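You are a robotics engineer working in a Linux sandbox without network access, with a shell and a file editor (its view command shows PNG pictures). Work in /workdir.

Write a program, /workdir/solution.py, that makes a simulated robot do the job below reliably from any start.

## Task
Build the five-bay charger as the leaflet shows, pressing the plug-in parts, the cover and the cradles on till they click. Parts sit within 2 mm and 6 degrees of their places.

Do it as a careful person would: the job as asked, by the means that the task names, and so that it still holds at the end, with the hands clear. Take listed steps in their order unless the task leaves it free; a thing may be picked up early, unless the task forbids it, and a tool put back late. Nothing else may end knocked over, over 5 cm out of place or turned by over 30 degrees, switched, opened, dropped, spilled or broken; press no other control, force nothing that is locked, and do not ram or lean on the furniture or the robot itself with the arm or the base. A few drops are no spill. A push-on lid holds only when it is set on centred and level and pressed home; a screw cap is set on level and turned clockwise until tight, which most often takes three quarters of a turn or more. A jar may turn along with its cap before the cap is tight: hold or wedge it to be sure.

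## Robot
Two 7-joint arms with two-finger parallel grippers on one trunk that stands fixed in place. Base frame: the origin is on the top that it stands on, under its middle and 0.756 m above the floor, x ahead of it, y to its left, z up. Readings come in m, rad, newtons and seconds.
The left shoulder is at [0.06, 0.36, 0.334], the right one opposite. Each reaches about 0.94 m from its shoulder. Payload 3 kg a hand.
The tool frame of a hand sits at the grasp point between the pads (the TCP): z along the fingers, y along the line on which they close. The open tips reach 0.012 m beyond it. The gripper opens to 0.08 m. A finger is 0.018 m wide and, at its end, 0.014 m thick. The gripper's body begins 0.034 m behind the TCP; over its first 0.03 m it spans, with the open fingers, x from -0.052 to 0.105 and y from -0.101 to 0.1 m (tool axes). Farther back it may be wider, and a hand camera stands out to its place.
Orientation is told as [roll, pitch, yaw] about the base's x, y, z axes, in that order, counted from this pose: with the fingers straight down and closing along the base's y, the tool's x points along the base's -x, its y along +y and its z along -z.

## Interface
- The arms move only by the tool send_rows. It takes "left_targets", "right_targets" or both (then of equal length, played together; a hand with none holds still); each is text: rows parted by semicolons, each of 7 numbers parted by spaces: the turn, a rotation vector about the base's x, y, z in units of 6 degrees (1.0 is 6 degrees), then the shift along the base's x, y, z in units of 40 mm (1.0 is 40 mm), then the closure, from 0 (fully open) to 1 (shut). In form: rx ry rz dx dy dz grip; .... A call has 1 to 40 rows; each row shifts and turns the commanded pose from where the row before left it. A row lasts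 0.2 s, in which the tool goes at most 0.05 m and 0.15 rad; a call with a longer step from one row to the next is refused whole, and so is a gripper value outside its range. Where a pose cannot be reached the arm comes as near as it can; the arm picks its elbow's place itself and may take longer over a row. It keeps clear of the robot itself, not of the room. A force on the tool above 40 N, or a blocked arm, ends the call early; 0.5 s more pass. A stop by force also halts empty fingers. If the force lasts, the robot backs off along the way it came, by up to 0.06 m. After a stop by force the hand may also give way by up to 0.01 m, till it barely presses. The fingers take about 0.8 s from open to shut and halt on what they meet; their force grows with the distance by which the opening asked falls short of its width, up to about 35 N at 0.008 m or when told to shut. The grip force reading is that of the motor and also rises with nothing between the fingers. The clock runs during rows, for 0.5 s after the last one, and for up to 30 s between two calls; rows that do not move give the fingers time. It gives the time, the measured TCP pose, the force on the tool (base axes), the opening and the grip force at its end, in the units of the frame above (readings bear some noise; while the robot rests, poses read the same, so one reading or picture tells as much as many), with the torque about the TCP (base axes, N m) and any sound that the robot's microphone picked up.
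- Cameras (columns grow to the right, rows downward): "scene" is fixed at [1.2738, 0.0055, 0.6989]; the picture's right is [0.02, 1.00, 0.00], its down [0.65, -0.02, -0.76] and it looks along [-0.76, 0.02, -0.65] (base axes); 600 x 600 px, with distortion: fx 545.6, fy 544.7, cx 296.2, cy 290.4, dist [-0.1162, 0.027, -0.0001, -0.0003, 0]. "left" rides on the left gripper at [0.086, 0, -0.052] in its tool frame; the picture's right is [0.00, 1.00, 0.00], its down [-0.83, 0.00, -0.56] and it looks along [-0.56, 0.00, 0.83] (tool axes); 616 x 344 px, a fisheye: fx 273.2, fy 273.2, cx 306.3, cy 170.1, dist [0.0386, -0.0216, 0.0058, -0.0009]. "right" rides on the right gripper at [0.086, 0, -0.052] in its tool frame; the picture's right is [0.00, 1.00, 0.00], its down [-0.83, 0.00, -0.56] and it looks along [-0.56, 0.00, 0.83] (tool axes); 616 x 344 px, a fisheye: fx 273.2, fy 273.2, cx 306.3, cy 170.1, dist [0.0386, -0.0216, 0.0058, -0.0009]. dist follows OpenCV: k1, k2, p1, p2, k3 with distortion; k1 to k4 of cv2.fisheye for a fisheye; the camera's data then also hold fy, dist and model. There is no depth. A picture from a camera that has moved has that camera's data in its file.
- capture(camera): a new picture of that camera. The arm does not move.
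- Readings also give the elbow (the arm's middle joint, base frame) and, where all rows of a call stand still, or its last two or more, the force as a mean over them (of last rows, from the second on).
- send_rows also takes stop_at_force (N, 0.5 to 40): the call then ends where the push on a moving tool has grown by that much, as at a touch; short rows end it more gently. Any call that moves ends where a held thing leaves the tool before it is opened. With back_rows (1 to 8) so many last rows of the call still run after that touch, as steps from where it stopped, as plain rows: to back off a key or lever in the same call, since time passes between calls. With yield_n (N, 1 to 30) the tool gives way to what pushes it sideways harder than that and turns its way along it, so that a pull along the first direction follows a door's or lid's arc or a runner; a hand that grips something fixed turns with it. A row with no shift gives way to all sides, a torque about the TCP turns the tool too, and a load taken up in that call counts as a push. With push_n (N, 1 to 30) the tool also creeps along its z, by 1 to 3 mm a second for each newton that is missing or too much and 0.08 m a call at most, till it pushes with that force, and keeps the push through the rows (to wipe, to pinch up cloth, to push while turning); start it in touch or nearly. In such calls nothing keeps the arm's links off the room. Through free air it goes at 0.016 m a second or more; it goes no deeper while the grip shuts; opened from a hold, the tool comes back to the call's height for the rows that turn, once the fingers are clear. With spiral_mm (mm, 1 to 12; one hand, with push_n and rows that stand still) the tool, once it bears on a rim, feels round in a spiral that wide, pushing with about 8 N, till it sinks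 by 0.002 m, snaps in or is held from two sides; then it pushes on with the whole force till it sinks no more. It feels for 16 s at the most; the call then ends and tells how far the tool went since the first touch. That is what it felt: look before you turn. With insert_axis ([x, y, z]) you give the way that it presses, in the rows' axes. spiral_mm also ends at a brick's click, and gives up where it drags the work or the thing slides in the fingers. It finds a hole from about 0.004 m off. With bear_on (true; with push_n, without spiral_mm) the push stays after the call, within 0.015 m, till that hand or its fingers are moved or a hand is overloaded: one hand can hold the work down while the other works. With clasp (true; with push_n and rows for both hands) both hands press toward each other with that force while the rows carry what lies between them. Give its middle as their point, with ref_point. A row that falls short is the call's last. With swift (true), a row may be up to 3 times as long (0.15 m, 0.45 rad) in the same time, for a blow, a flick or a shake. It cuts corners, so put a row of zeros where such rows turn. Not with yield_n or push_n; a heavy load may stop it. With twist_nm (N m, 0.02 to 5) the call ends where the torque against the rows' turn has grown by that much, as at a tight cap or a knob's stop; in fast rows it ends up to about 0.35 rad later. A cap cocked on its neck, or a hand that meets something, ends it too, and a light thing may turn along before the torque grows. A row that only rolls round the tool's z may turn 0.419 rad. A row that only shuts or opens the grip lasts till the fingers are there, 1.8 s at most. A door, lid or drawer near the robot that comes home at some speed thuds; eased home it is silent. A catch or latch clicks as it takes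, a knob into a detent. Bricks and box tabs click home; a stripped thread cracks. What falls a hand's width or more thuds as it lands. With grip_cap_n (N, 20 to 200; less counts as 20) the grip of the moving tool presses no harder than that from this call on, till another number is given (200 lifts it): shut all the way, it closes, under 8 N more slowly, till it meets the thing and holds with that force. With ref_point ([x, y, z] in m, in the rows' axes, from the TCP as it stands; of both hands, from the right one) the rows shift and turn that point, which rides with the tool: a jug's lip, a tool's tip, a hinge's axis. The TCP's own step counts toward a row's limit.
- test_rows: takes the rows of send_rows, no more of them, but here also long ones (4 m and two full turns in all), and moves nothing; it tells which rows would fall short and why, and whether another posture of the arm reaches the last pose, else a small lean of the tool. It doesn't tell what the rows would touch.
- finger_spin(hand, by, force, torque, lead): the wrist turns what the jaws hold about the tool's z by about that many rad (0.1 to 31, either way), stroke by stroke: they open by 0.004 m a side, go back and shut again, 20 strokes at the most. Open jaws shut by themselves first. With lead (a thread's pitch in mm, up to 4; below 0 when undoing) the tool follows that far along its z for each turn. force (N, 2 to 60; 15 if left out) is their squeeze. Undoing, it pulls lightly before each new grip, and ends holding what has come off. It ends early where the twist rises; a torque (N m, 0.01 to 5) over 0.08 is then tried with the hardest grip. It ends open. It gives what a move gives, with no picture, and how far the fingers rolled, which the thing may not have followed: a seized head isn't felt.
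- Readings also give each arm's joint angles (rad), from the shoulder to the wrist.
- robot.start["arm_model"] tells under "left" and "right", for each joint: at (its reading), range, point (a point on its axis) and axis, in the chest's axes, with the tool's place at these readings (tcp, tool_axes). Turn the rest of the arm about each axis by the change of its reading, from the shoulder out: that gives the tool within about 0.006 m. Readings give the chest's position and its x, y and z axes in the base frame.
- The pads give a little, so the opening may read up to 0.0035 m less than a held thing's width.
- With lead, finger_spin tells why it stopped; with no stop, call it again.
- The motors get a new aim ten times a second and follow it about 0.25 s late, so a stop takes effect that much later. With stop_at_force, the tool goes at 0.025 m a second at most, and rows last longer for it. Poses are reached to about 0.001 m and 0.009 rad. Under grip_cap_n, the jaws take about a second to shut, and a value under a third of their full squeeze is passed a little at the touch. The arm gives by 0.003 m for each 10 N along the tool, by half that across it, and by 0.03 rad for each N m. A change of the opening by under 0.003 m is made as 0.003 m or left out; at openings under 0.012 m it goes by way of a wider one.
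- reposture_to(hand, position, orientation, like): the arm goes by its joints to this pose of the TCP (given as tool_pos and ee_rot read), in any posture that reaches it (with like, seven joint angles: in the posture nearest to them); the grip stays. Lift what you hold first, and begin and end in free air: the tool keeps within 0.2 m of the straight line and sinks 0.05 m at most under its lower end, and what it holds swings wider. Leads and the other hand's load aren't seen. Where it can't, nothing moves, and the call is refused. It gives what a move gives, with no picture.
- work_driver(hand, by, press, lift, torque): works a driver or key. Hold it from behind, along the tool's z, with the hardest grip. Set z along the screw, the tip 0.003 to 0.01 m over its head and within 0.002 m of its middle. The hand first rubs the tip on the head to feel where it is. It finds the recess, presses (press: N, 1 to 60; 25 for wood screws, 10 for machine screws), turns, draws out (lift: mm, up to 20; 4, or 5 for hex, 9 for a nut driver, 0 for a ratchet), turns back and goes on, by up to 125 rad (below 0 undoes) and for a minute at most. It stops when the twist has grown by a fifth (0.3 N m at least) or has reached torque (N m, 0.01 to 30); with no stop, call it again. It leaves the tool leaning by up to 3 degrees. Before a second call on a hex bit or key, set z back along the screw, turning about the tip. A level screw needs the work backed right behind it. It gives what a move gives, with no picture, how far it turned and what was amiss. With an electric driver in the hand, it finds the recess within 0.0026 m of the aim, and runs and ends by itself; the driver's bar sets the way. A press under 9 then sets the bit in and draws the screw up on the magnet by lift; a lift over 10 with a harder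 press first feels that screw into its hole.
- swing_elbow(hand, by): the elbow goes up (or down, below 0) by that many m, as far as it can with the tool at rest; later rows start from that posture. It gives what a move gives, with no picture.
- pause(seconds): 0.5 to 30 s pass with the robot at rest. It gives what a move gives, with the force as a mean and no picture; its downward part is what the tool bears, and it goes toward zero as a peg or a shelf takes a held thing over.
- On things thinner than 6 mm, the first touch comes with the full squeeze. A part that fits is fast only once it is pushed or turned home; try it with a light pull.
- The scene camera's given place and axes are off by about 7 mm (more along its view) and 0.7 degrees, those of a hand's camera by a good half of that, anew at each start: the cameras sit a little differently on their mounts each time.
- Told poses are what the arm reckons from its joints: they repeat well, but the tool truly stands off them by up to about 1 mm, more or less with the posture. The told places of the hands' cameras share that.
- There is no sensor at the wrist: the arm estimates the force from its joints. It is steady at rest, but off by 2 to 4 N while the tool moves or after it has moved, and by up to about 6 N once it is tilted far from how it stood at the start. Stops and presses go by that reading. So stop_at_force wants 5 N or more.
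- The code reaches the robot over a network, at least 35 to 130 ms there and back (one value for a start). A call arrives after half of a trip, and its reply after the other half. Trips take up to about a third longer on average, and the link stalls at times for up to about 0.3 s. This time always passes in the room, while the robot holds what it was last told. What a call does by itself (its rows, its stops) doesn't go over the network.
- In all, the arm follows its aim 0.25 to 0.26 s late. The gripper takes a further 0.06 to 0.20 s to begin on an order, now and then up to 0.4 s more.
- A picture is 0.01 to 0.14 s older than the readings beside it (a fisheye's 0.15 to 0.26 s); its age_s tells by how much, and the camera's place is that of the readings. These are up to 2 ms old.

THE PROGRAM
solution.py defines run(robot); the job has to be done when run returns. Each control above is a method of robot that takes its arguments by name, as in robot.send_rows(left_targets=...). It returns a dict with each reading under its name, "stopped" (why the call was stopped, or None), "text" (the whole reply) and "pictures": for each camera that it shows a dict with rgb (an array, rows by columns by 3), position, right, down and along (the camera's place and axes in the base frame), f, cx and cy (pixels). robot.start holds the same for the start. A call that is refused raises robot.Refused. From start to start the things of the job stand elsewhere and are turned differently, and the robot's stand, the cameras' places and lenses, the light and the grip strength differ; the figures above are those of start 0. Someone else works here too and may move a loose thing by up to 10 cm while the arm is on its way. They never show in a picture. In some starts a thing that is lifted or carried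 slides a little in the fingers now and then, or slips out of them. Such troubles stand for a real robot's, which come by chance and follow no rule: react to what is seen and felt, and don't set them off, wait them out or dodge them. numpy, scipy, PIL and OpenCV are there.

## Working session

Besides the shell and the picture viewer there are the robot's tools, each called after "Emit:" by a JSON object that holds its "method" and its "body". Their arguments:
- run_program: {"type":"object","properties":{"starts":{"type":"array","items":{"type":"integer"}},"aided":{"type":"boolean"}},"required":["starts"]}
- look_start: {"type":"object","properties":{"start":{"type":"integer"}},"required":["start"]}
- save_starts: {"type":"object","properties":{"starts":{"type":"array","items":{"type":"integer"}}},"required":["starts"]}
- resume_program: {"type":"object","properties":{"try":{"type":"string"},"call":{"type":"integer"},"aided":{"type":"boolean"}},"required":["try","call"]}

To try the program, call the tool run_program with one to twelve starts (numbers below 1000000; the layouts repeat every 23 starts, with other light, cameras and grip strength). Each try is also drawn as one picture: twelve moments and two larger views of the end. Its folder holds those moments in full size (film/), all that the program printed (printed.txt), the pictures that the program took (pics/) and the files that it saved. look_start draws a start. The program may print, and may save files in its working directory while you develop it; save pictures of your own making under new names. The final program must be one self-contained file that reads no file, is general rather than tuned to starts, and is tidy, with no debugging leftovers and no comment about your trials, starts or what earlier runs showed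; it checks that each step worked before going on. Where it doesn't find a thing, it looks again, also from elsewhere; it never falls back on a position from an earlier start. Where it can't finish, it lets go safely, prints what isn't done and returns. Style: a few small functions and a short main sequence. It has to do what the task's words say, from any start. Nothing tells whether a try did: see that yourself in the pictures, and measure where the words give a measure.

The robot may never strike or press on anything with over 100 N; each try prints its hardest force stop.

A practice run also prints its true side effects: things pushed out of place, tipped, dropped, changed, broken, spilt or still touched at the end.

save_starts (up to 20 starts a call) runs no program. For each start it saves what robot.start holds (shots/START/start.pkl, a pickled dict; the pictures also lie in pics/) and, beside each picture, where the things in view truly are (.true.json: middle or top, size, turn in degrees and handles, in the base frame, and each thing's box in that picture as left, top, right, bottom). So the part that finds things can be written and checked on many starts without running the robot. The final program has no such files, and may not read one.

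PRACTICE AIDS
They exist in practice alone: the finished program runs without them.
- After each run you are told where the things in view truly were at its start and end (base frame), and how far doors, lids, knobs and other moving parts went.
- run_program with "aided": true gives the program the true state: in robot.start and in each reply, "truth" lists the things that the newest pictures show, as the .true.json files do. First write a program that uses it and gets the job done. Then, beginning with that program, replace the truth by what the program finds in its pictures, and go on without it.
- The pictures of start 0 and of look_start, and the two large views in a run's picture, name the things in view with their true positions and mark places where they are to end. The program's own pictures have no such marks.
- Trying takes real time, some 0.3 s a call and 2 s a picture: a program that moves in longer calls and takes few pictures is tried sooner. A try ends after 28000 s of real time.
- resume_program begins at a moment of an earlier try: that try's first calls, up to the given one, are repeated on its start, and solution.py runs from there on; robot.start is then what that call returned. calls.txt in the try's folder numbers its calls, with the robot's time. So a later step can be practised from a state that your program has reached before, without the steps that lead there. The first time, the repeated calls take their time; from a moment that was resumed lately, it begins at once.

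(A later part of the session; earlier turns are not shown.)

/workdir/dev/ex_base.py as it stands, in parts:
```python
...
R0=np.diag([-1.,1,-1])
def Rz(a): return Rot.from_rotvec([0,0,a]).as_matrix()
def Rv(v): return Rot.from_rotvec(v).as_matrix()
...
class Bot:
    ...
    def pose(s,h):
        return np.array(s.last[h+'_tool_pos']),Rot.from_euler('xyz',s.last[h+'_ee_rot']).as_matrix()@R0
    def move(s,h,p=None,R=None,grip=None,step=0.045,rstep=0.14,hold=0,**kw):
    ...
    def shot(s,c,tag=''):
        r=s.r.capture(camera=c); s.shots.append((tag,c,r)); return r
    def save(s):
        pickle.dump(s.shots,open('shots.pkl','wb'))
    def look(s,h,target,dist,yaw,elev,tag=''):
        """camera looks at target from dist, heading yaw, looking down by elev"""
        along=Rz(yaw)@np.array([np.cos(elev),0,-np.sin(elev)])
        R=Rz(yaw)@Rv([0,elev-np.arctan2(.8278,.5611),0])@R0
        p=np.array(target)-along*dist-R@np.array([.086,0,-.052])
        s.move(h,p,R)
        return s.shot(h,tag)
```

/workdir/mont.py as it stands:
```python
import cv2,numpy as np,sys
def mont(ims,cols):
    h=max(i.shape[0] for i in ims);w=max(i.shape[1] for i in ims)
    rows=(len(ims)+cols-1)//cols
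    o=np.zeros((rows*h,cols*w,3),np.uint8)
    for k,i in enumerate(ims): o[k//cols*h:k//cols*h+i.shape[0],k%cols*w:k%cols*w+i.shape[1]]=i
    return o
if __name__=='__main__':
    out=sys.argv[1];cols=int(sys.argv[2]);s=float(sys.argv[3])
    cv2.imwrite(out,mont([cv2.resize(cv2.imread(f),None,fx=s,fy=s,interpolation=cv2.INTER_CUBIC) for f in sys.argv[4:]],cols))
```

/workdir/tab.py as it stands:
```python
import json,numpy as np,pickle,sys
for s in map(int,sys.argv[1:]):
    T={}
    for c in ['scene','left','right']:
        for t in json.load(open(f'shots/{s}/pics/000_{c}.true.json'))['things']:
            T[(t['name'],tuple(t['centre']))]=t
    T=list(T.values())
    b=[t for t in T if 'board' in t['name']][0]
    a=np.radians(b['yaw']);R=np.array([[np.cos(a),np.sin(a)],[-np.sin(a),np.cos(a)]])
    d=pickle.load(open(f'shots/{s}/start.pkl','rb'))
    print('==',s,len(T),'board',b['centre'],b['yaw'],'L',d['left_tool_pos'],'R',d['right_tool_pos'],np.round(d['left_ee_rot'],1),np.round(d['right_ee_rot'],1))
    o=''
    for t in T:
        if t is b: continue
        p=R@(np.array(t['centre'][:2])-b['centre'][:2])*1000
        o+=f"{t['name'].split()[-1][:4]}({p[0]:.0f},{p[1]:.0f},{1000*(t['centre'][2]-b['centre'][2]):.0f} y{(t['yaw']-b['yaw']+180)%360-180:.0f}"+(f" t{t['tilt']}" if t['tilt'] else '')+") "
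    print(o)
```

View /workdir/v/a.png

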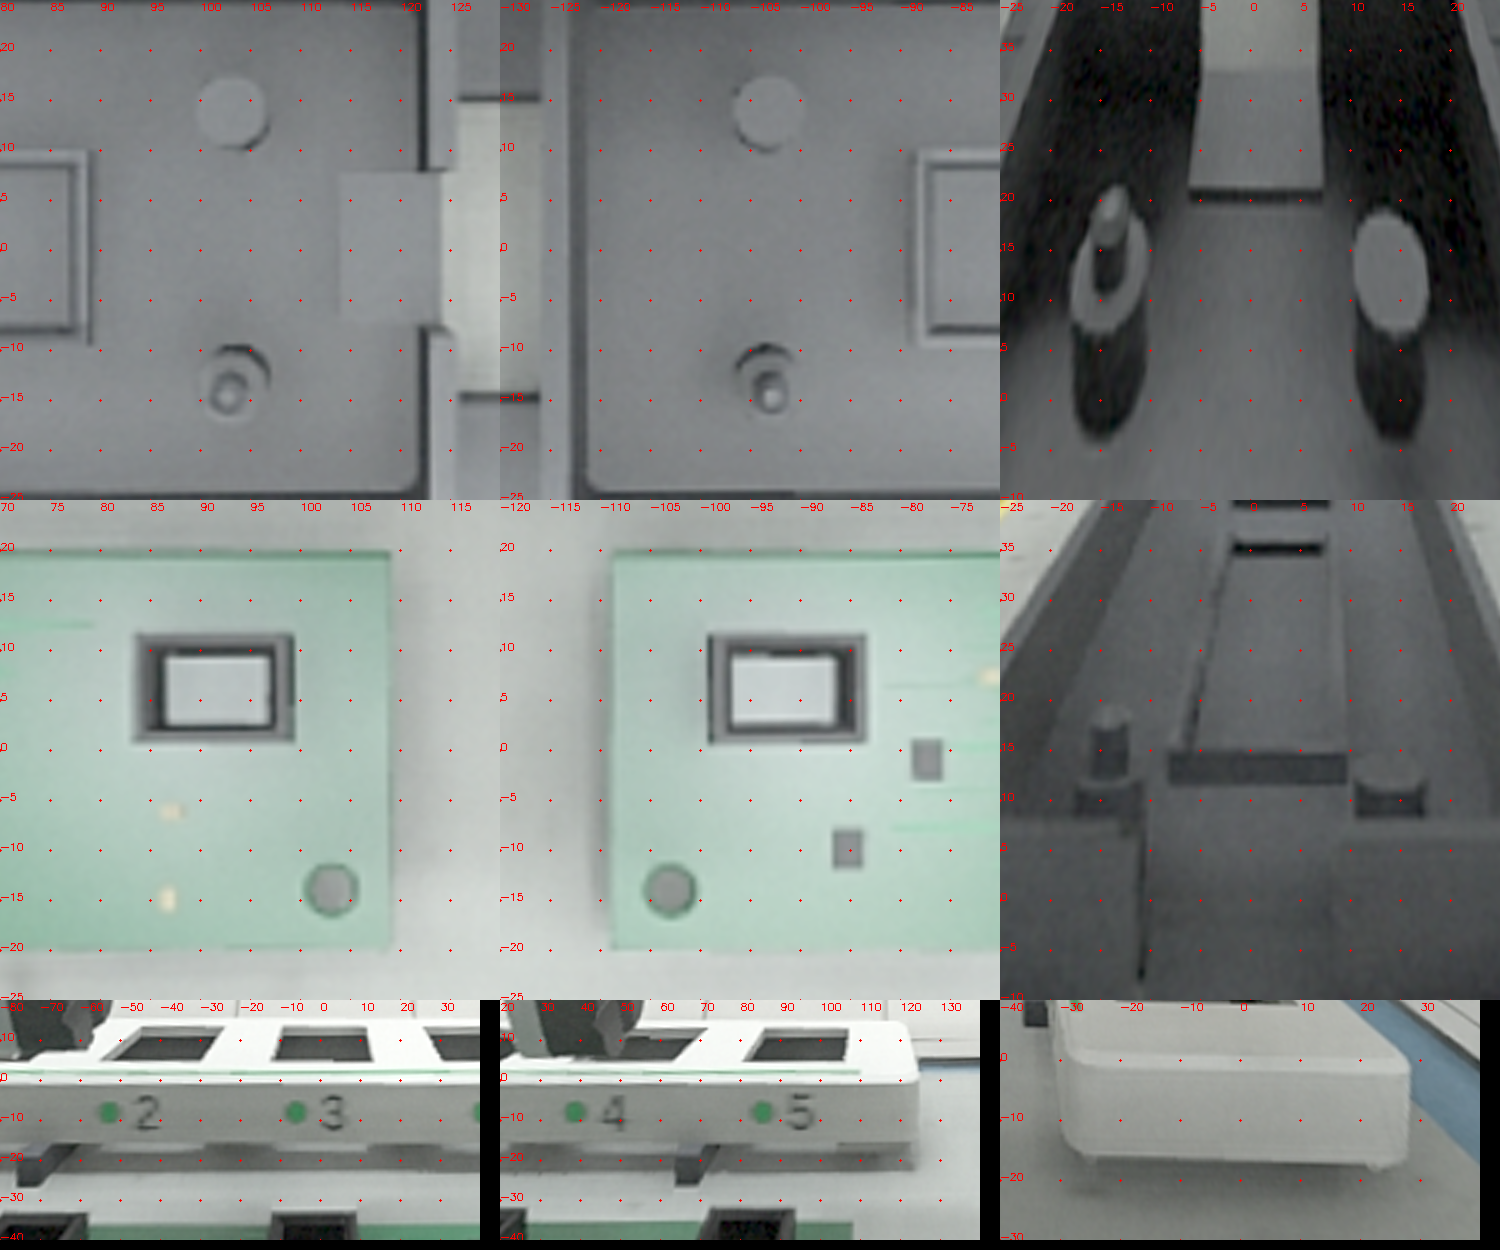

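```bash
cd /workdir
cat > dev/rec.py <<'E'

class _Rec:
    def __init__(s,r): s._r=r; s.start=r.start; s.Refused=r.Refused; s.log=[('start',{},r.start)]
    def __getattr__(s,n):
        f=getattr(s._r,n)
        def g(**k):
            o=f(**k); s.log.append((n,k,o)); return o
        return g
_run=run
def run(robot):
    import pickle
    r=_Rec(robot)
    try: _run(r)
    finally: pickle.dump(r.log,open('log.pkl','wb'))
E
cat > dev/e3.py <<'E'
def run(robot):
    b=Bot(robot)
    T=robot.start['truth']
    bd=[t for t in T if 'board' in t['name']][0]
    a=np.radians(bd['yaw']); o=np.array(bd['centre'])-Rz(a)@[0,.093,.0125]
    K=lambda x,y,z=0:o+Rz(a)@np.array([x,y,z])/1000
    V=0.975;H=np.pi/2
    park={'left':[.42,.55,.36],'right':[.55,-.32,.33]}
    b.move('left',b.pose('left')[0]*[1,1,0]+[0,0,.36])
    for h in park: b.move(h,park[h])
    b.shot('scene','scene')
    for h in park:
        b.move(h,K(0,0,340),Rz(a)@R0)
        b.look(h,K(0,40,0),.25,a+H,H,'cal')
        for x,y,d,yaw,el in ((0,20,.2,H,V),(0,20,.15,H,V),(0,10,.125,H,V),(60,10,.125,H,V),(120,10,.125,H,V),(60,10,.125,H,V),(0,10,.125,H,V),(-60,10,.125,H,V),(60,10,.16,H/2,V),(100,10,.16,0,V),(60,10,.16,-H/2,V),(60,30,.16,-H,V),(60,30,.16,-H,H),(60,30,.16,-H*1.5,V)):
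            b.look(h,K(x,y,0),d,a+yaw,el,'cal')
            if yaw==H and x: b.last=robot.pause(seconds=.5); b.shot(h,'again')
        b.move(h,K(0,0,150),Rz(a-H)@R0)
        b.move(h,K(20,-125,45),Rz(a-H)@R0)
        for g in (0,.25,.5,.75,.85,1,0):
            b.move(h,grip=g); b.shot(h,'finger')
        p,R=b.pose(h)
        for d in ([.3,0,0],)*3+([-.3,0,0],)*4+([0,.3,0],)*3+([0,-.3,0],)*4+([0,0,0],)*2+([0,0,.3],)*3+([0,0,-.3],)*3:
            b.last=robot.send_rows(**{h+'_targets':'0 0 0 %f %f %f 0'%tuple(np.array(d)/40)}); print('step',d,np.round((b.pose(h)[0]-p)*1000,1))
        b.move(h,K(0,0,360),R0); b.move(h,park[h],R0)
    c=np.array([.55,0,.3])
    b.move('right',c,Rz(0)@Rv([1.0,0,0])@R0,grip=.5)
    for R in (Rv([1.0,0,0])@R0,Rv([1.0,0,0])@Rz(H)@R0,Rv([1.0,0,0])@Rz(H/2)@R0,Rv([.3,0,0])@Rz(H)@R0):
        b.move('right',c,R)
        b.look('left',c,.2,-H,.3,'other'); b.shot('scene','scene')
    b.save()
E
cat dev/ex_base.py dev/e3.py dev/rec.py > solution.py; python3 tab.py 34 | head -1
```

```text
== 34 16 board [0.557, 0.226, 0.019] 49.0 L [0.4695, 0.4804, 0.3245] R [0.6328, -0.0647, 0.3135] [0. 0. 0.] [0. 0. 0.]
```

```bash
cd /workdir; python3 - <<'E'
s=open('dev/e3.py').read()
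s=s.replace("    for h in park:\n        b.move(h,K(0,0,340)","    for h in (['left'] if a>.5 else ['right']):\n        b.move(h,K(0,0,340)").replace("'right':[.55,-.32,.33]","'right':[.6,-.25,.33]")
s=s.replace("    c=np.array([.55,0,.3])","    if a<.5: return\n    c=np.array([.55,0,.3])").replace("    b.save()\n","")
open('dev/e3.py','w').write(s)
E
cat dev/ex_base.py dev/e3.py dev/rec.py > solution.py
```

```text
(no output)
```

Emit:
{"method": "run_program", "body": {"starts": [34,3], "aided": true}}

```text
start 34: the program ran to its end; ended at 92 s after 100 calls; force stops 0; side effects: none; picture: runs/006_start34/film.png
truly, at the start (base frame, m): power inlet middle [0.343, 0.067, 0.014], turned -132.0 degrees; ballast bar middle [0.336, 0.13, 0.012], turned 69.0 degrees; ballast bar middle [0.669, 0.442, 0.012], turned -46.0 degrees; charger circuit board middle [0.557, 0.226, 0.019], turned 49.0 degrees; contact block middle [0.795, 0.222, 0.004], turned 105.0 degrees; contact block middle [0.724, 0.296, 0.013], turned -161.0 degrees; contact block middle [0.83, 0.423, 0.013], turned -168.0 degrees; contact block middle [0.811, 0.29, 0.013], turned -13.0 degrees; contact block middle [0.664, 0.317, 0.013], turned 69.0 degrees; controller module middle [0.682, 0.511, 0.014], turned -174.0 degrees; charger cover middle [0.493, 0.281, 0.02], turned 49.0 degrees; charger cradle middle [0.547, -0.014, 0.021], turned -130.0 degrees; charger cradle middle [0.469, 0.075, 0.021], turned -100.0 degrees; charger cradle middle [0.372, -0.054, 0.021], turned -139.0 degrees; charger cradle middle [0.332, 0.01, 0.021], turned -161.0 degrees; charger cradle middle [0.422, 0.014, 0.021], turned 49.0 degrees
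truly, at the end (base frame, m): power inlet middle [0.343, 0.067, 0.014], turned -132.0 degrees; ballast bar middle [0.336, 0.13, 0.012], turned 69.0 degrees; ballast bar middle [0.669, 0.442, 0.012], turned -46.0 degrees; charger circuit board middle [0.557, 0.226, 0.019], turned 49.0 degrees; contact block middle [0.795, 0.222, 0.004], turned 105.0 degrees; contact block middle [0.724, 0.296, 0.013], turned -161.0 degrees; contact block middle [0.83, 0.423, 0.013], turned -168.0 degrees; contact block middle [0.811, 0.29, 0.013], turned -13.0 degrees; contact block middle [0.664, 0.317, 0.013], turned 69.0 degrees; controller module middle [0.682, 0.511, 0.014], turned -174.0 degrees; charger cover middle [0.493, 0.281, 0.02], turned 49.0 degrees; charger cradle middle [0.547, -0.014, 0.021], turned -130.0 degrees; charger cradle middle [0.469, 0.075, 0.021], turned -100.0 degrees; charger cradle middle [0.372, -0.054, 0.021], turned -139.0 degrees; charger cradle middle [0.332, 0.01, 0.021], turned -161.0 degrees; charger cradle middle [0.422, 0.014, 0.021], turned 49.0 degrees
  1.4] deg [-0.1  -0.12 -0.12] F [-0.2, -1.7, -1.2] open 0.08
left t 41.3 err mm [ 0.2 -0.6 -0.4] deg [-0.35 -0.23  0.21] F [-0.9, -0.4, -1.4] open 0.08
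left t 42.8 err mm [-0.2 -0.5 -0.2] deg [ 0.09  0.45 -0.14] F [0.9, -0.5, -0.7] open 0.08
left t 43.6 err mm [ 0.   0.2 -0.1] deg [-0.08 -0.09  0.06] F [1.0, -0.3, -0.5] open 0.08
left t 44.8 err mm [0. 0. 0.] deg [0. 0. 0.] F [0.9, -0.4, -0.5] open 0.0601
left t 46.1 err mm [0. 0. 0.] deg [0. 0. 0.] F [1.1, -0.5, -0.5] open 0.04
left t 47.2 err mm [ 0.   0.  -0.1] deg [0. 0. 0.] F [0.9, -0.4, -0.6] open 0.0201
left t 48.3 err mm [ 0.  -0.1  0. ] deg [0. 0. 0.] F [0.8, -0.5, -0.4] open 0.0121
left t 49.5 err mm [0. 0. 0.] deg [0. 0. 0.] F [0.7, -0.3, -0.5] open 0.0
left t 51.2 err mm [ 0.  -0.1 -0.1] deg [0. 0. 0.] F [0.8, -0.4, -0.4] open 0.0797
step [0.3, 0, 0] [0. 0. 0.]
step [0.3, 0, 0] [0.8 0.3 0.8]
step [0.3, 0, 0] [0.8 0.2 0.8]
step [-0.3, 0, 0] [0.8 0.1 0.8]
step [-0.3, 0, 0] [0.8 0.1 0.8]
step [-0.3, 0, 0] [0.5 0.1 0.7]
step [-0.3, 0, 0] [0.5 0.2 0.6]
step [0, 0.3, 0] [0.5 0.2 0.6]
step [0, 0.3, 0] [0.5 0.2 0.6]
step [0, 0.3, 0] [0.3 0.9 0.7]
step [0, -0.3, 0] [0.3 1.  0.6]
step [0, -0.3, 0] [0.3 1.  0.7]
step [0, -0.3, 0] [0.3 1.  0.6]
step [0, -0.3, 0] [ 0.3 -0.2  0.4]
step [0, 0, 0] [ 0.3 -0.3  0.4]
step [0, 0, 0] [ 0.3 -0.3  0.4]
step [0, 0, 0.3] [ 0.3 -0.3  0.4]
step [0, 0, 0.3] [ 0.3 -0.3  0.4]
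step [0, 0, 0.3] [ 0.5 -0.2  1.6]
step [0, 0, -0.3] [ 0.5 -0.2  1.5]
step [0, 0, -0.3] [ 0.3 -0.1  0.4]
step [0, 0, -0.3] [ 0.3 -0.2  0.5]
left t 71.2 err mm [-0.6 -0.7 -0.1] deg [ 0.    0.11 -0.11] F [-0.7, -0.4, -1.5] open 0.0797
left t 74.0 err mm [-0.6  1.4  0.5] deg [0. 0. 0.] F [0.7, -0.2, -1.3] open 0.0797
right t 76.2 err mm [-0.9  0.2 -1. ] deg [ 0.23 -0.11 -0.17] F [-0.9, 0.2, 1.0] open 0.04
right t 77.0 err mm [0.3 0.2 0. ] deg [-0.29  0.29  0.17] F [-1.6, 0.2, 0.7] open 0.04
left t 80.9 err mm [-0.6  1.5 -0.4] deg [0.18 0.13 0.11] F [2.4, 0.0, -0.5] open 0.0797
right t 84.2 err mm [-0.6 -0.5 -0.6] deg [-0.06 -0.    0.18] F [1.0, 1.6, 1.6] open 0.04
left t 85.0 err mm [-0.2 -0.5 -0.4] deg [-0.22 -0.31 -0.05] F [3.0, -0.3, -0.6] open 0.0797
right t 87.0 err mm [-0.1  0.7 -0.5] deg [-0.14  0.2  -0.21] F [0.0, 1.2, 0.9] open 0.04
left t 88.0 err mm [0.  0.3 0.7] deg [-0.11 -0.22  0.05] F [2.6, -0.5, -0.6] open 0.0797
right t 90.5 err mm [0.1 0.1 0.1] deg [-0.17  0.11  0.05] F [-1.5, -0.6, 2.1] open 0.04
left t 92.0 err mm [ 0.3 -0.7  0.2] deg [-0.22  0.31  0.02] F [2.3, 0.1, -1.2] open 0.0797

start 3: the program ran to its end; ended at 68 s after 83 calls; force stops 0; side effects: none; picture: runs/006_start3/film.png
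truly, at the start (base frame, m): power inlet middle [0.235, -0.114, 0.007], turned 113.0 degrees; ballast bar middle [0.289, -0.041, 0.005], turned 138.0 degrees; ballast bar middle [0.65, 0.071, 0.005], turned -72.0 degrees; charger circuit board middle [0.483, -0.034, 0.012], turned 15.0 degrees; contact block middle [0.7, 0.032, 0.006], turned 66.0 degrees; contact block middle [0.674, -0.172, -0.002], turned -173.0 degrees; contact block middle [0.753, 0.069, 0.006], turned -111.0 degrees; contact block middle [0.716, -0.137, 0.006], turned 46.0 degrees; contact block middle [0.772, -0.164, -0.003], turned -46.0 degrees; controller module middle [0.751, 0.016, 0.007], turned -19.0 degrees; charger cover middle [0.462, 0.047, 0.013], turned 15.0 degrees; charger cradle middle [0.342, -0.229, 0.014], turned 116.0 degrees; charger cradle middle [0.176, -0.099, 0.014], turned -179.0 degrees; charger cradle middle [0.218, -0.268, 0.014], turned -48.0 degrees; charger cradle middle [0.335, -0.106, 0.014], turned -170.0 degrees; charger cradle middle [0.426, -0.237, 0.01], turned 70.0 degrees
truly, at the end (base frame, m): power inlet middle [0.235, -0.114, 0.007], turned 113.0 degrees; ballast bar middle [0.289, -0.041, 0.005], turned 138.0 degrees; ballast bar middle [0.65, 0.071, 0.005], turned -72.0 degrees; charger circuit board middle [0.483, -0.034, 0.012], turned 15.0 degrees; contact block middle [0.7, 0.032, 0.006], turned 66.0 degrees; contact block middle [0.674, -0.172, -0.002], turned -173.0 degrees; contact block middle [0.753, 0.069, 0.006], turned -111.0 degrees; contact block middle [0.716, -0.137, 0.006], turned 46.0 degrees; contact block middle [0.772, -0.164, -0.003], turned -46.0 degrees; controller module middle [0.751, 0.016, 0.007], turned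 -19.0 degrees; charger cover middle [0.462, 0.047, 0.013], turned 15.0 degrees; charger cradle middle [0.342, -0.229, 0.014], turned 116.0 degrees; charger cradle middle [0.176, -0.099, 0.014], turned -179.0 degrees; charger cradle middle [0.218, -0.268, 0.014], turned -48.0 degrees; charger cradle middle [0.335, -0.106, 0.014], turned -170.0 degrees; charger cradle middle [0.426, -0.237, 0.01], turned 70.0 degrees
.5] deg [-0.13 -0.21  0.08] F [-0.9, -0.4, -0.5] open 0.08
right t 18.8 err mm [-0.3  0.1  0.2] deg [-0.01 -0.   -0.09] F [-0.2, 0.1, -0.5] open 0.08
right t 21.0 err mm [-0.3 -0.2  0.6] deg [ 0.02 -0.11  0.02] F [0.9, 0.1, -0.4] open 0.08
right t 22.0 err mm [0.8 0.2 0.4] deg [ 0.02 -0.11 -0.09] F [1.3, -0.6, -1.0] open 0.08
right t 25.1 err mm [-0.5  0.  -1. ] deg [ 0.04 -0.15 -0.01] F [0.5, 1.6, -0.2] open 0.08
right t 27.1 err mm [0.3 0.5 0.8] deg [ 0.08  0.15 -0.22] F [-0.9, 1.0, 0.0] open 0.08
right t 28.9 err mm [-0.5  0.1 -0.1] deg [-0.04 -0.3   0.32] F [0.7, 0.5, 0.7] open 0.08
right t 30.8 err mm [ 0.1 -0.4 -0. ] deg [ 0.24  0.24 -0.29] F [-0.6, -0.8, -0.5] open 0.08
right t 32.5 err mm [-0.3 -0.2  0.4] deg [-0.09 -0.27  0.41] F [-1.2, 1.5, 0.2] open 0.08
right t 34.8 err mm [ 0.  -0.4  0.5] deg [ 0.22  0.14 -0.44] F [-1.0, -0.1, -1.1] open 0.08
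right t 36.8 err mm [-0.5  0.  -1. ] deg [-0.01 -0.42  0.29] F [0.1, 0.1, 0.1] open 0.08
right t 38.3 err mm [0.2 0.4 0.1] deg [0.11 0.03 0.11] F [-0.6, 0.6, -0.6] open 0.08
right t 39.1 err mm [0. 0. 0.] deg [-0.11 -0.03  0.  ] F [-0.5, 0.3, -0.4] open 0.08
right t 40.2 err mm [ 0.   0.  -0.1] deg [0. 0. 0.] F [-0.5, 0.4, -0.6] open 0.06
right t 41.4 err mm [0. 0. 0.] deg [0. 0. 0.] F [-0.5, 0.4, -0.6] open 0.04
right t 42.5 err mm [0. 0. 0.] deg [0. 0. 0.] F [-0.4, 0.3, -0.6] open 0.02
right t 43.6 err mm [0. 0. 0.] deg [0. 0. 0.] F [-0.5, 0.3, -0.5] open 0.0119
right t 44.6 err mm [0. 0. 0.] deg [0. 0. 0.] F [-0.4, 0.4, -0.5] open 0.0
right t 46.1 err mm [0. 0. 0.] deg [0. 0. 0.] F [-0.3, 0.3, -0.5] open 0.08
step [0.3, 0, 0] [0. 0. 0.]
step [0.3, 0, 0] [0. 0. 0.]
step [0.3, 0, 0] [ 1.1 -0.3  0.2]
step [-0.3, 0, 0] [ 1.  -0.3  0.2]
step [-0.3, 0, 0] [-0.1  0.2  0.1]
step [-0.3, 0, 0] [0.  0.1 0.1]
step [-0.3, 0, 0] [0.  0.1 0.1]
step [0, 0.3, 0] [0.  0.1 0.1]
step [0, 0.3, 0] [0.  0.1 0.1]
step [0, 0.3, 0] [-0.5  1.2  0.1]
step [0, -0.3, 0] [-0.4  0.8  0. ]
step [0, -0.3, 0] [-0.4  0.8  0. ]
step [0, -0.3, 0] [-0.8 -0.4 -0.2]
step [0, -0.3, 0] [-0.7 -0.3 -0.2]
step [0, 0, 0] [-0.7 -0.3 -0.2]
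step [0, 0, 0] [-0.7 -0.3 -0.2]
step [0, 0, 0.3] [-0.7 -0.3 -0.2]
step [0, 0, 0.3] [-0.5 -0.1  0.9]
step [0, 0, 0.3] [-0.4 -0.1  0.9]
step [0, 0, -0.3] [-0.4 -0.1  0.9]
step [0, 0, -0.3] [-0.4 -0.1  0.9]
step [0, 0, -0.3] [-0.5 -0.4  0. ]
right t 66.0 err mm [ 0.3 -0.2  0.1] deg [-0.11 -0.17  0.23] F [0.0, 0.0, -0.8] open 0.08
right t 67.5 err mm [0.4 0.5 0.7] deg [ 0.11  0.11 -0.4 ] F [-0.3, -0.8, -1.1] open 0.08
```

```bash
cd /workdir; python3 - <<'E'
import pickle,cv2,numpy as np
from mont import mont
L=pickle.load(open('runs/006_start34/log.pkl','rb'))
caps=[(i,k['camera'],o['pictures'][k['camera']]) for i,(n,k,o) in enumerate(L) if n=='capture']
print([(i,c) for i,c,p in caps])
G=lambda i:(255*(i/255.)**.55).astype(np.uint8)[...,::-1]
up=lambda i,s:cv2.resize(i,None,fx=s,fy=s,interpolation=cv2.INTER_CUBIC)
f=[p['rgb'] for i,c,p in caps[-15:-8]]
cv2.imwrite('v/a.png',mont([up(G(f[i][225:,130:490]),2.5) for i in (0,2,4,5)],2))
cv2.imwrite('v/b.png',mont([up(G(p['rgb'][10:300,130:490]),2) for i,c,p in caps[-8::2]],2))
E
```

```text
[(4, 'scene'), (7, 'left'), (9, 'left'), (11, 'left'), (13, 'left'), (15, 'left'), (17, 'left'), (19, 'left'), (21, 'left'), (23, 'left'), (25, 'left'), (27, 'left'), (29, 'left'), (31, 'left'), (33, 'left'), (35, 'left'), (37, 'left'), (39, 'left'), (41, 'left'), (43, 'left'), (47, 'left'), (49, 'left'), (51, 'left'), (53, 'left'), (55, 'left'), (57, 'left'), (59, 'left'), (87, 'left'), (88, 'scene'), (91, 'left'), (92, 'scene'), (95, 'left'), (96, 'scene'), (99, 'left'), (100, 'scene')]
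```

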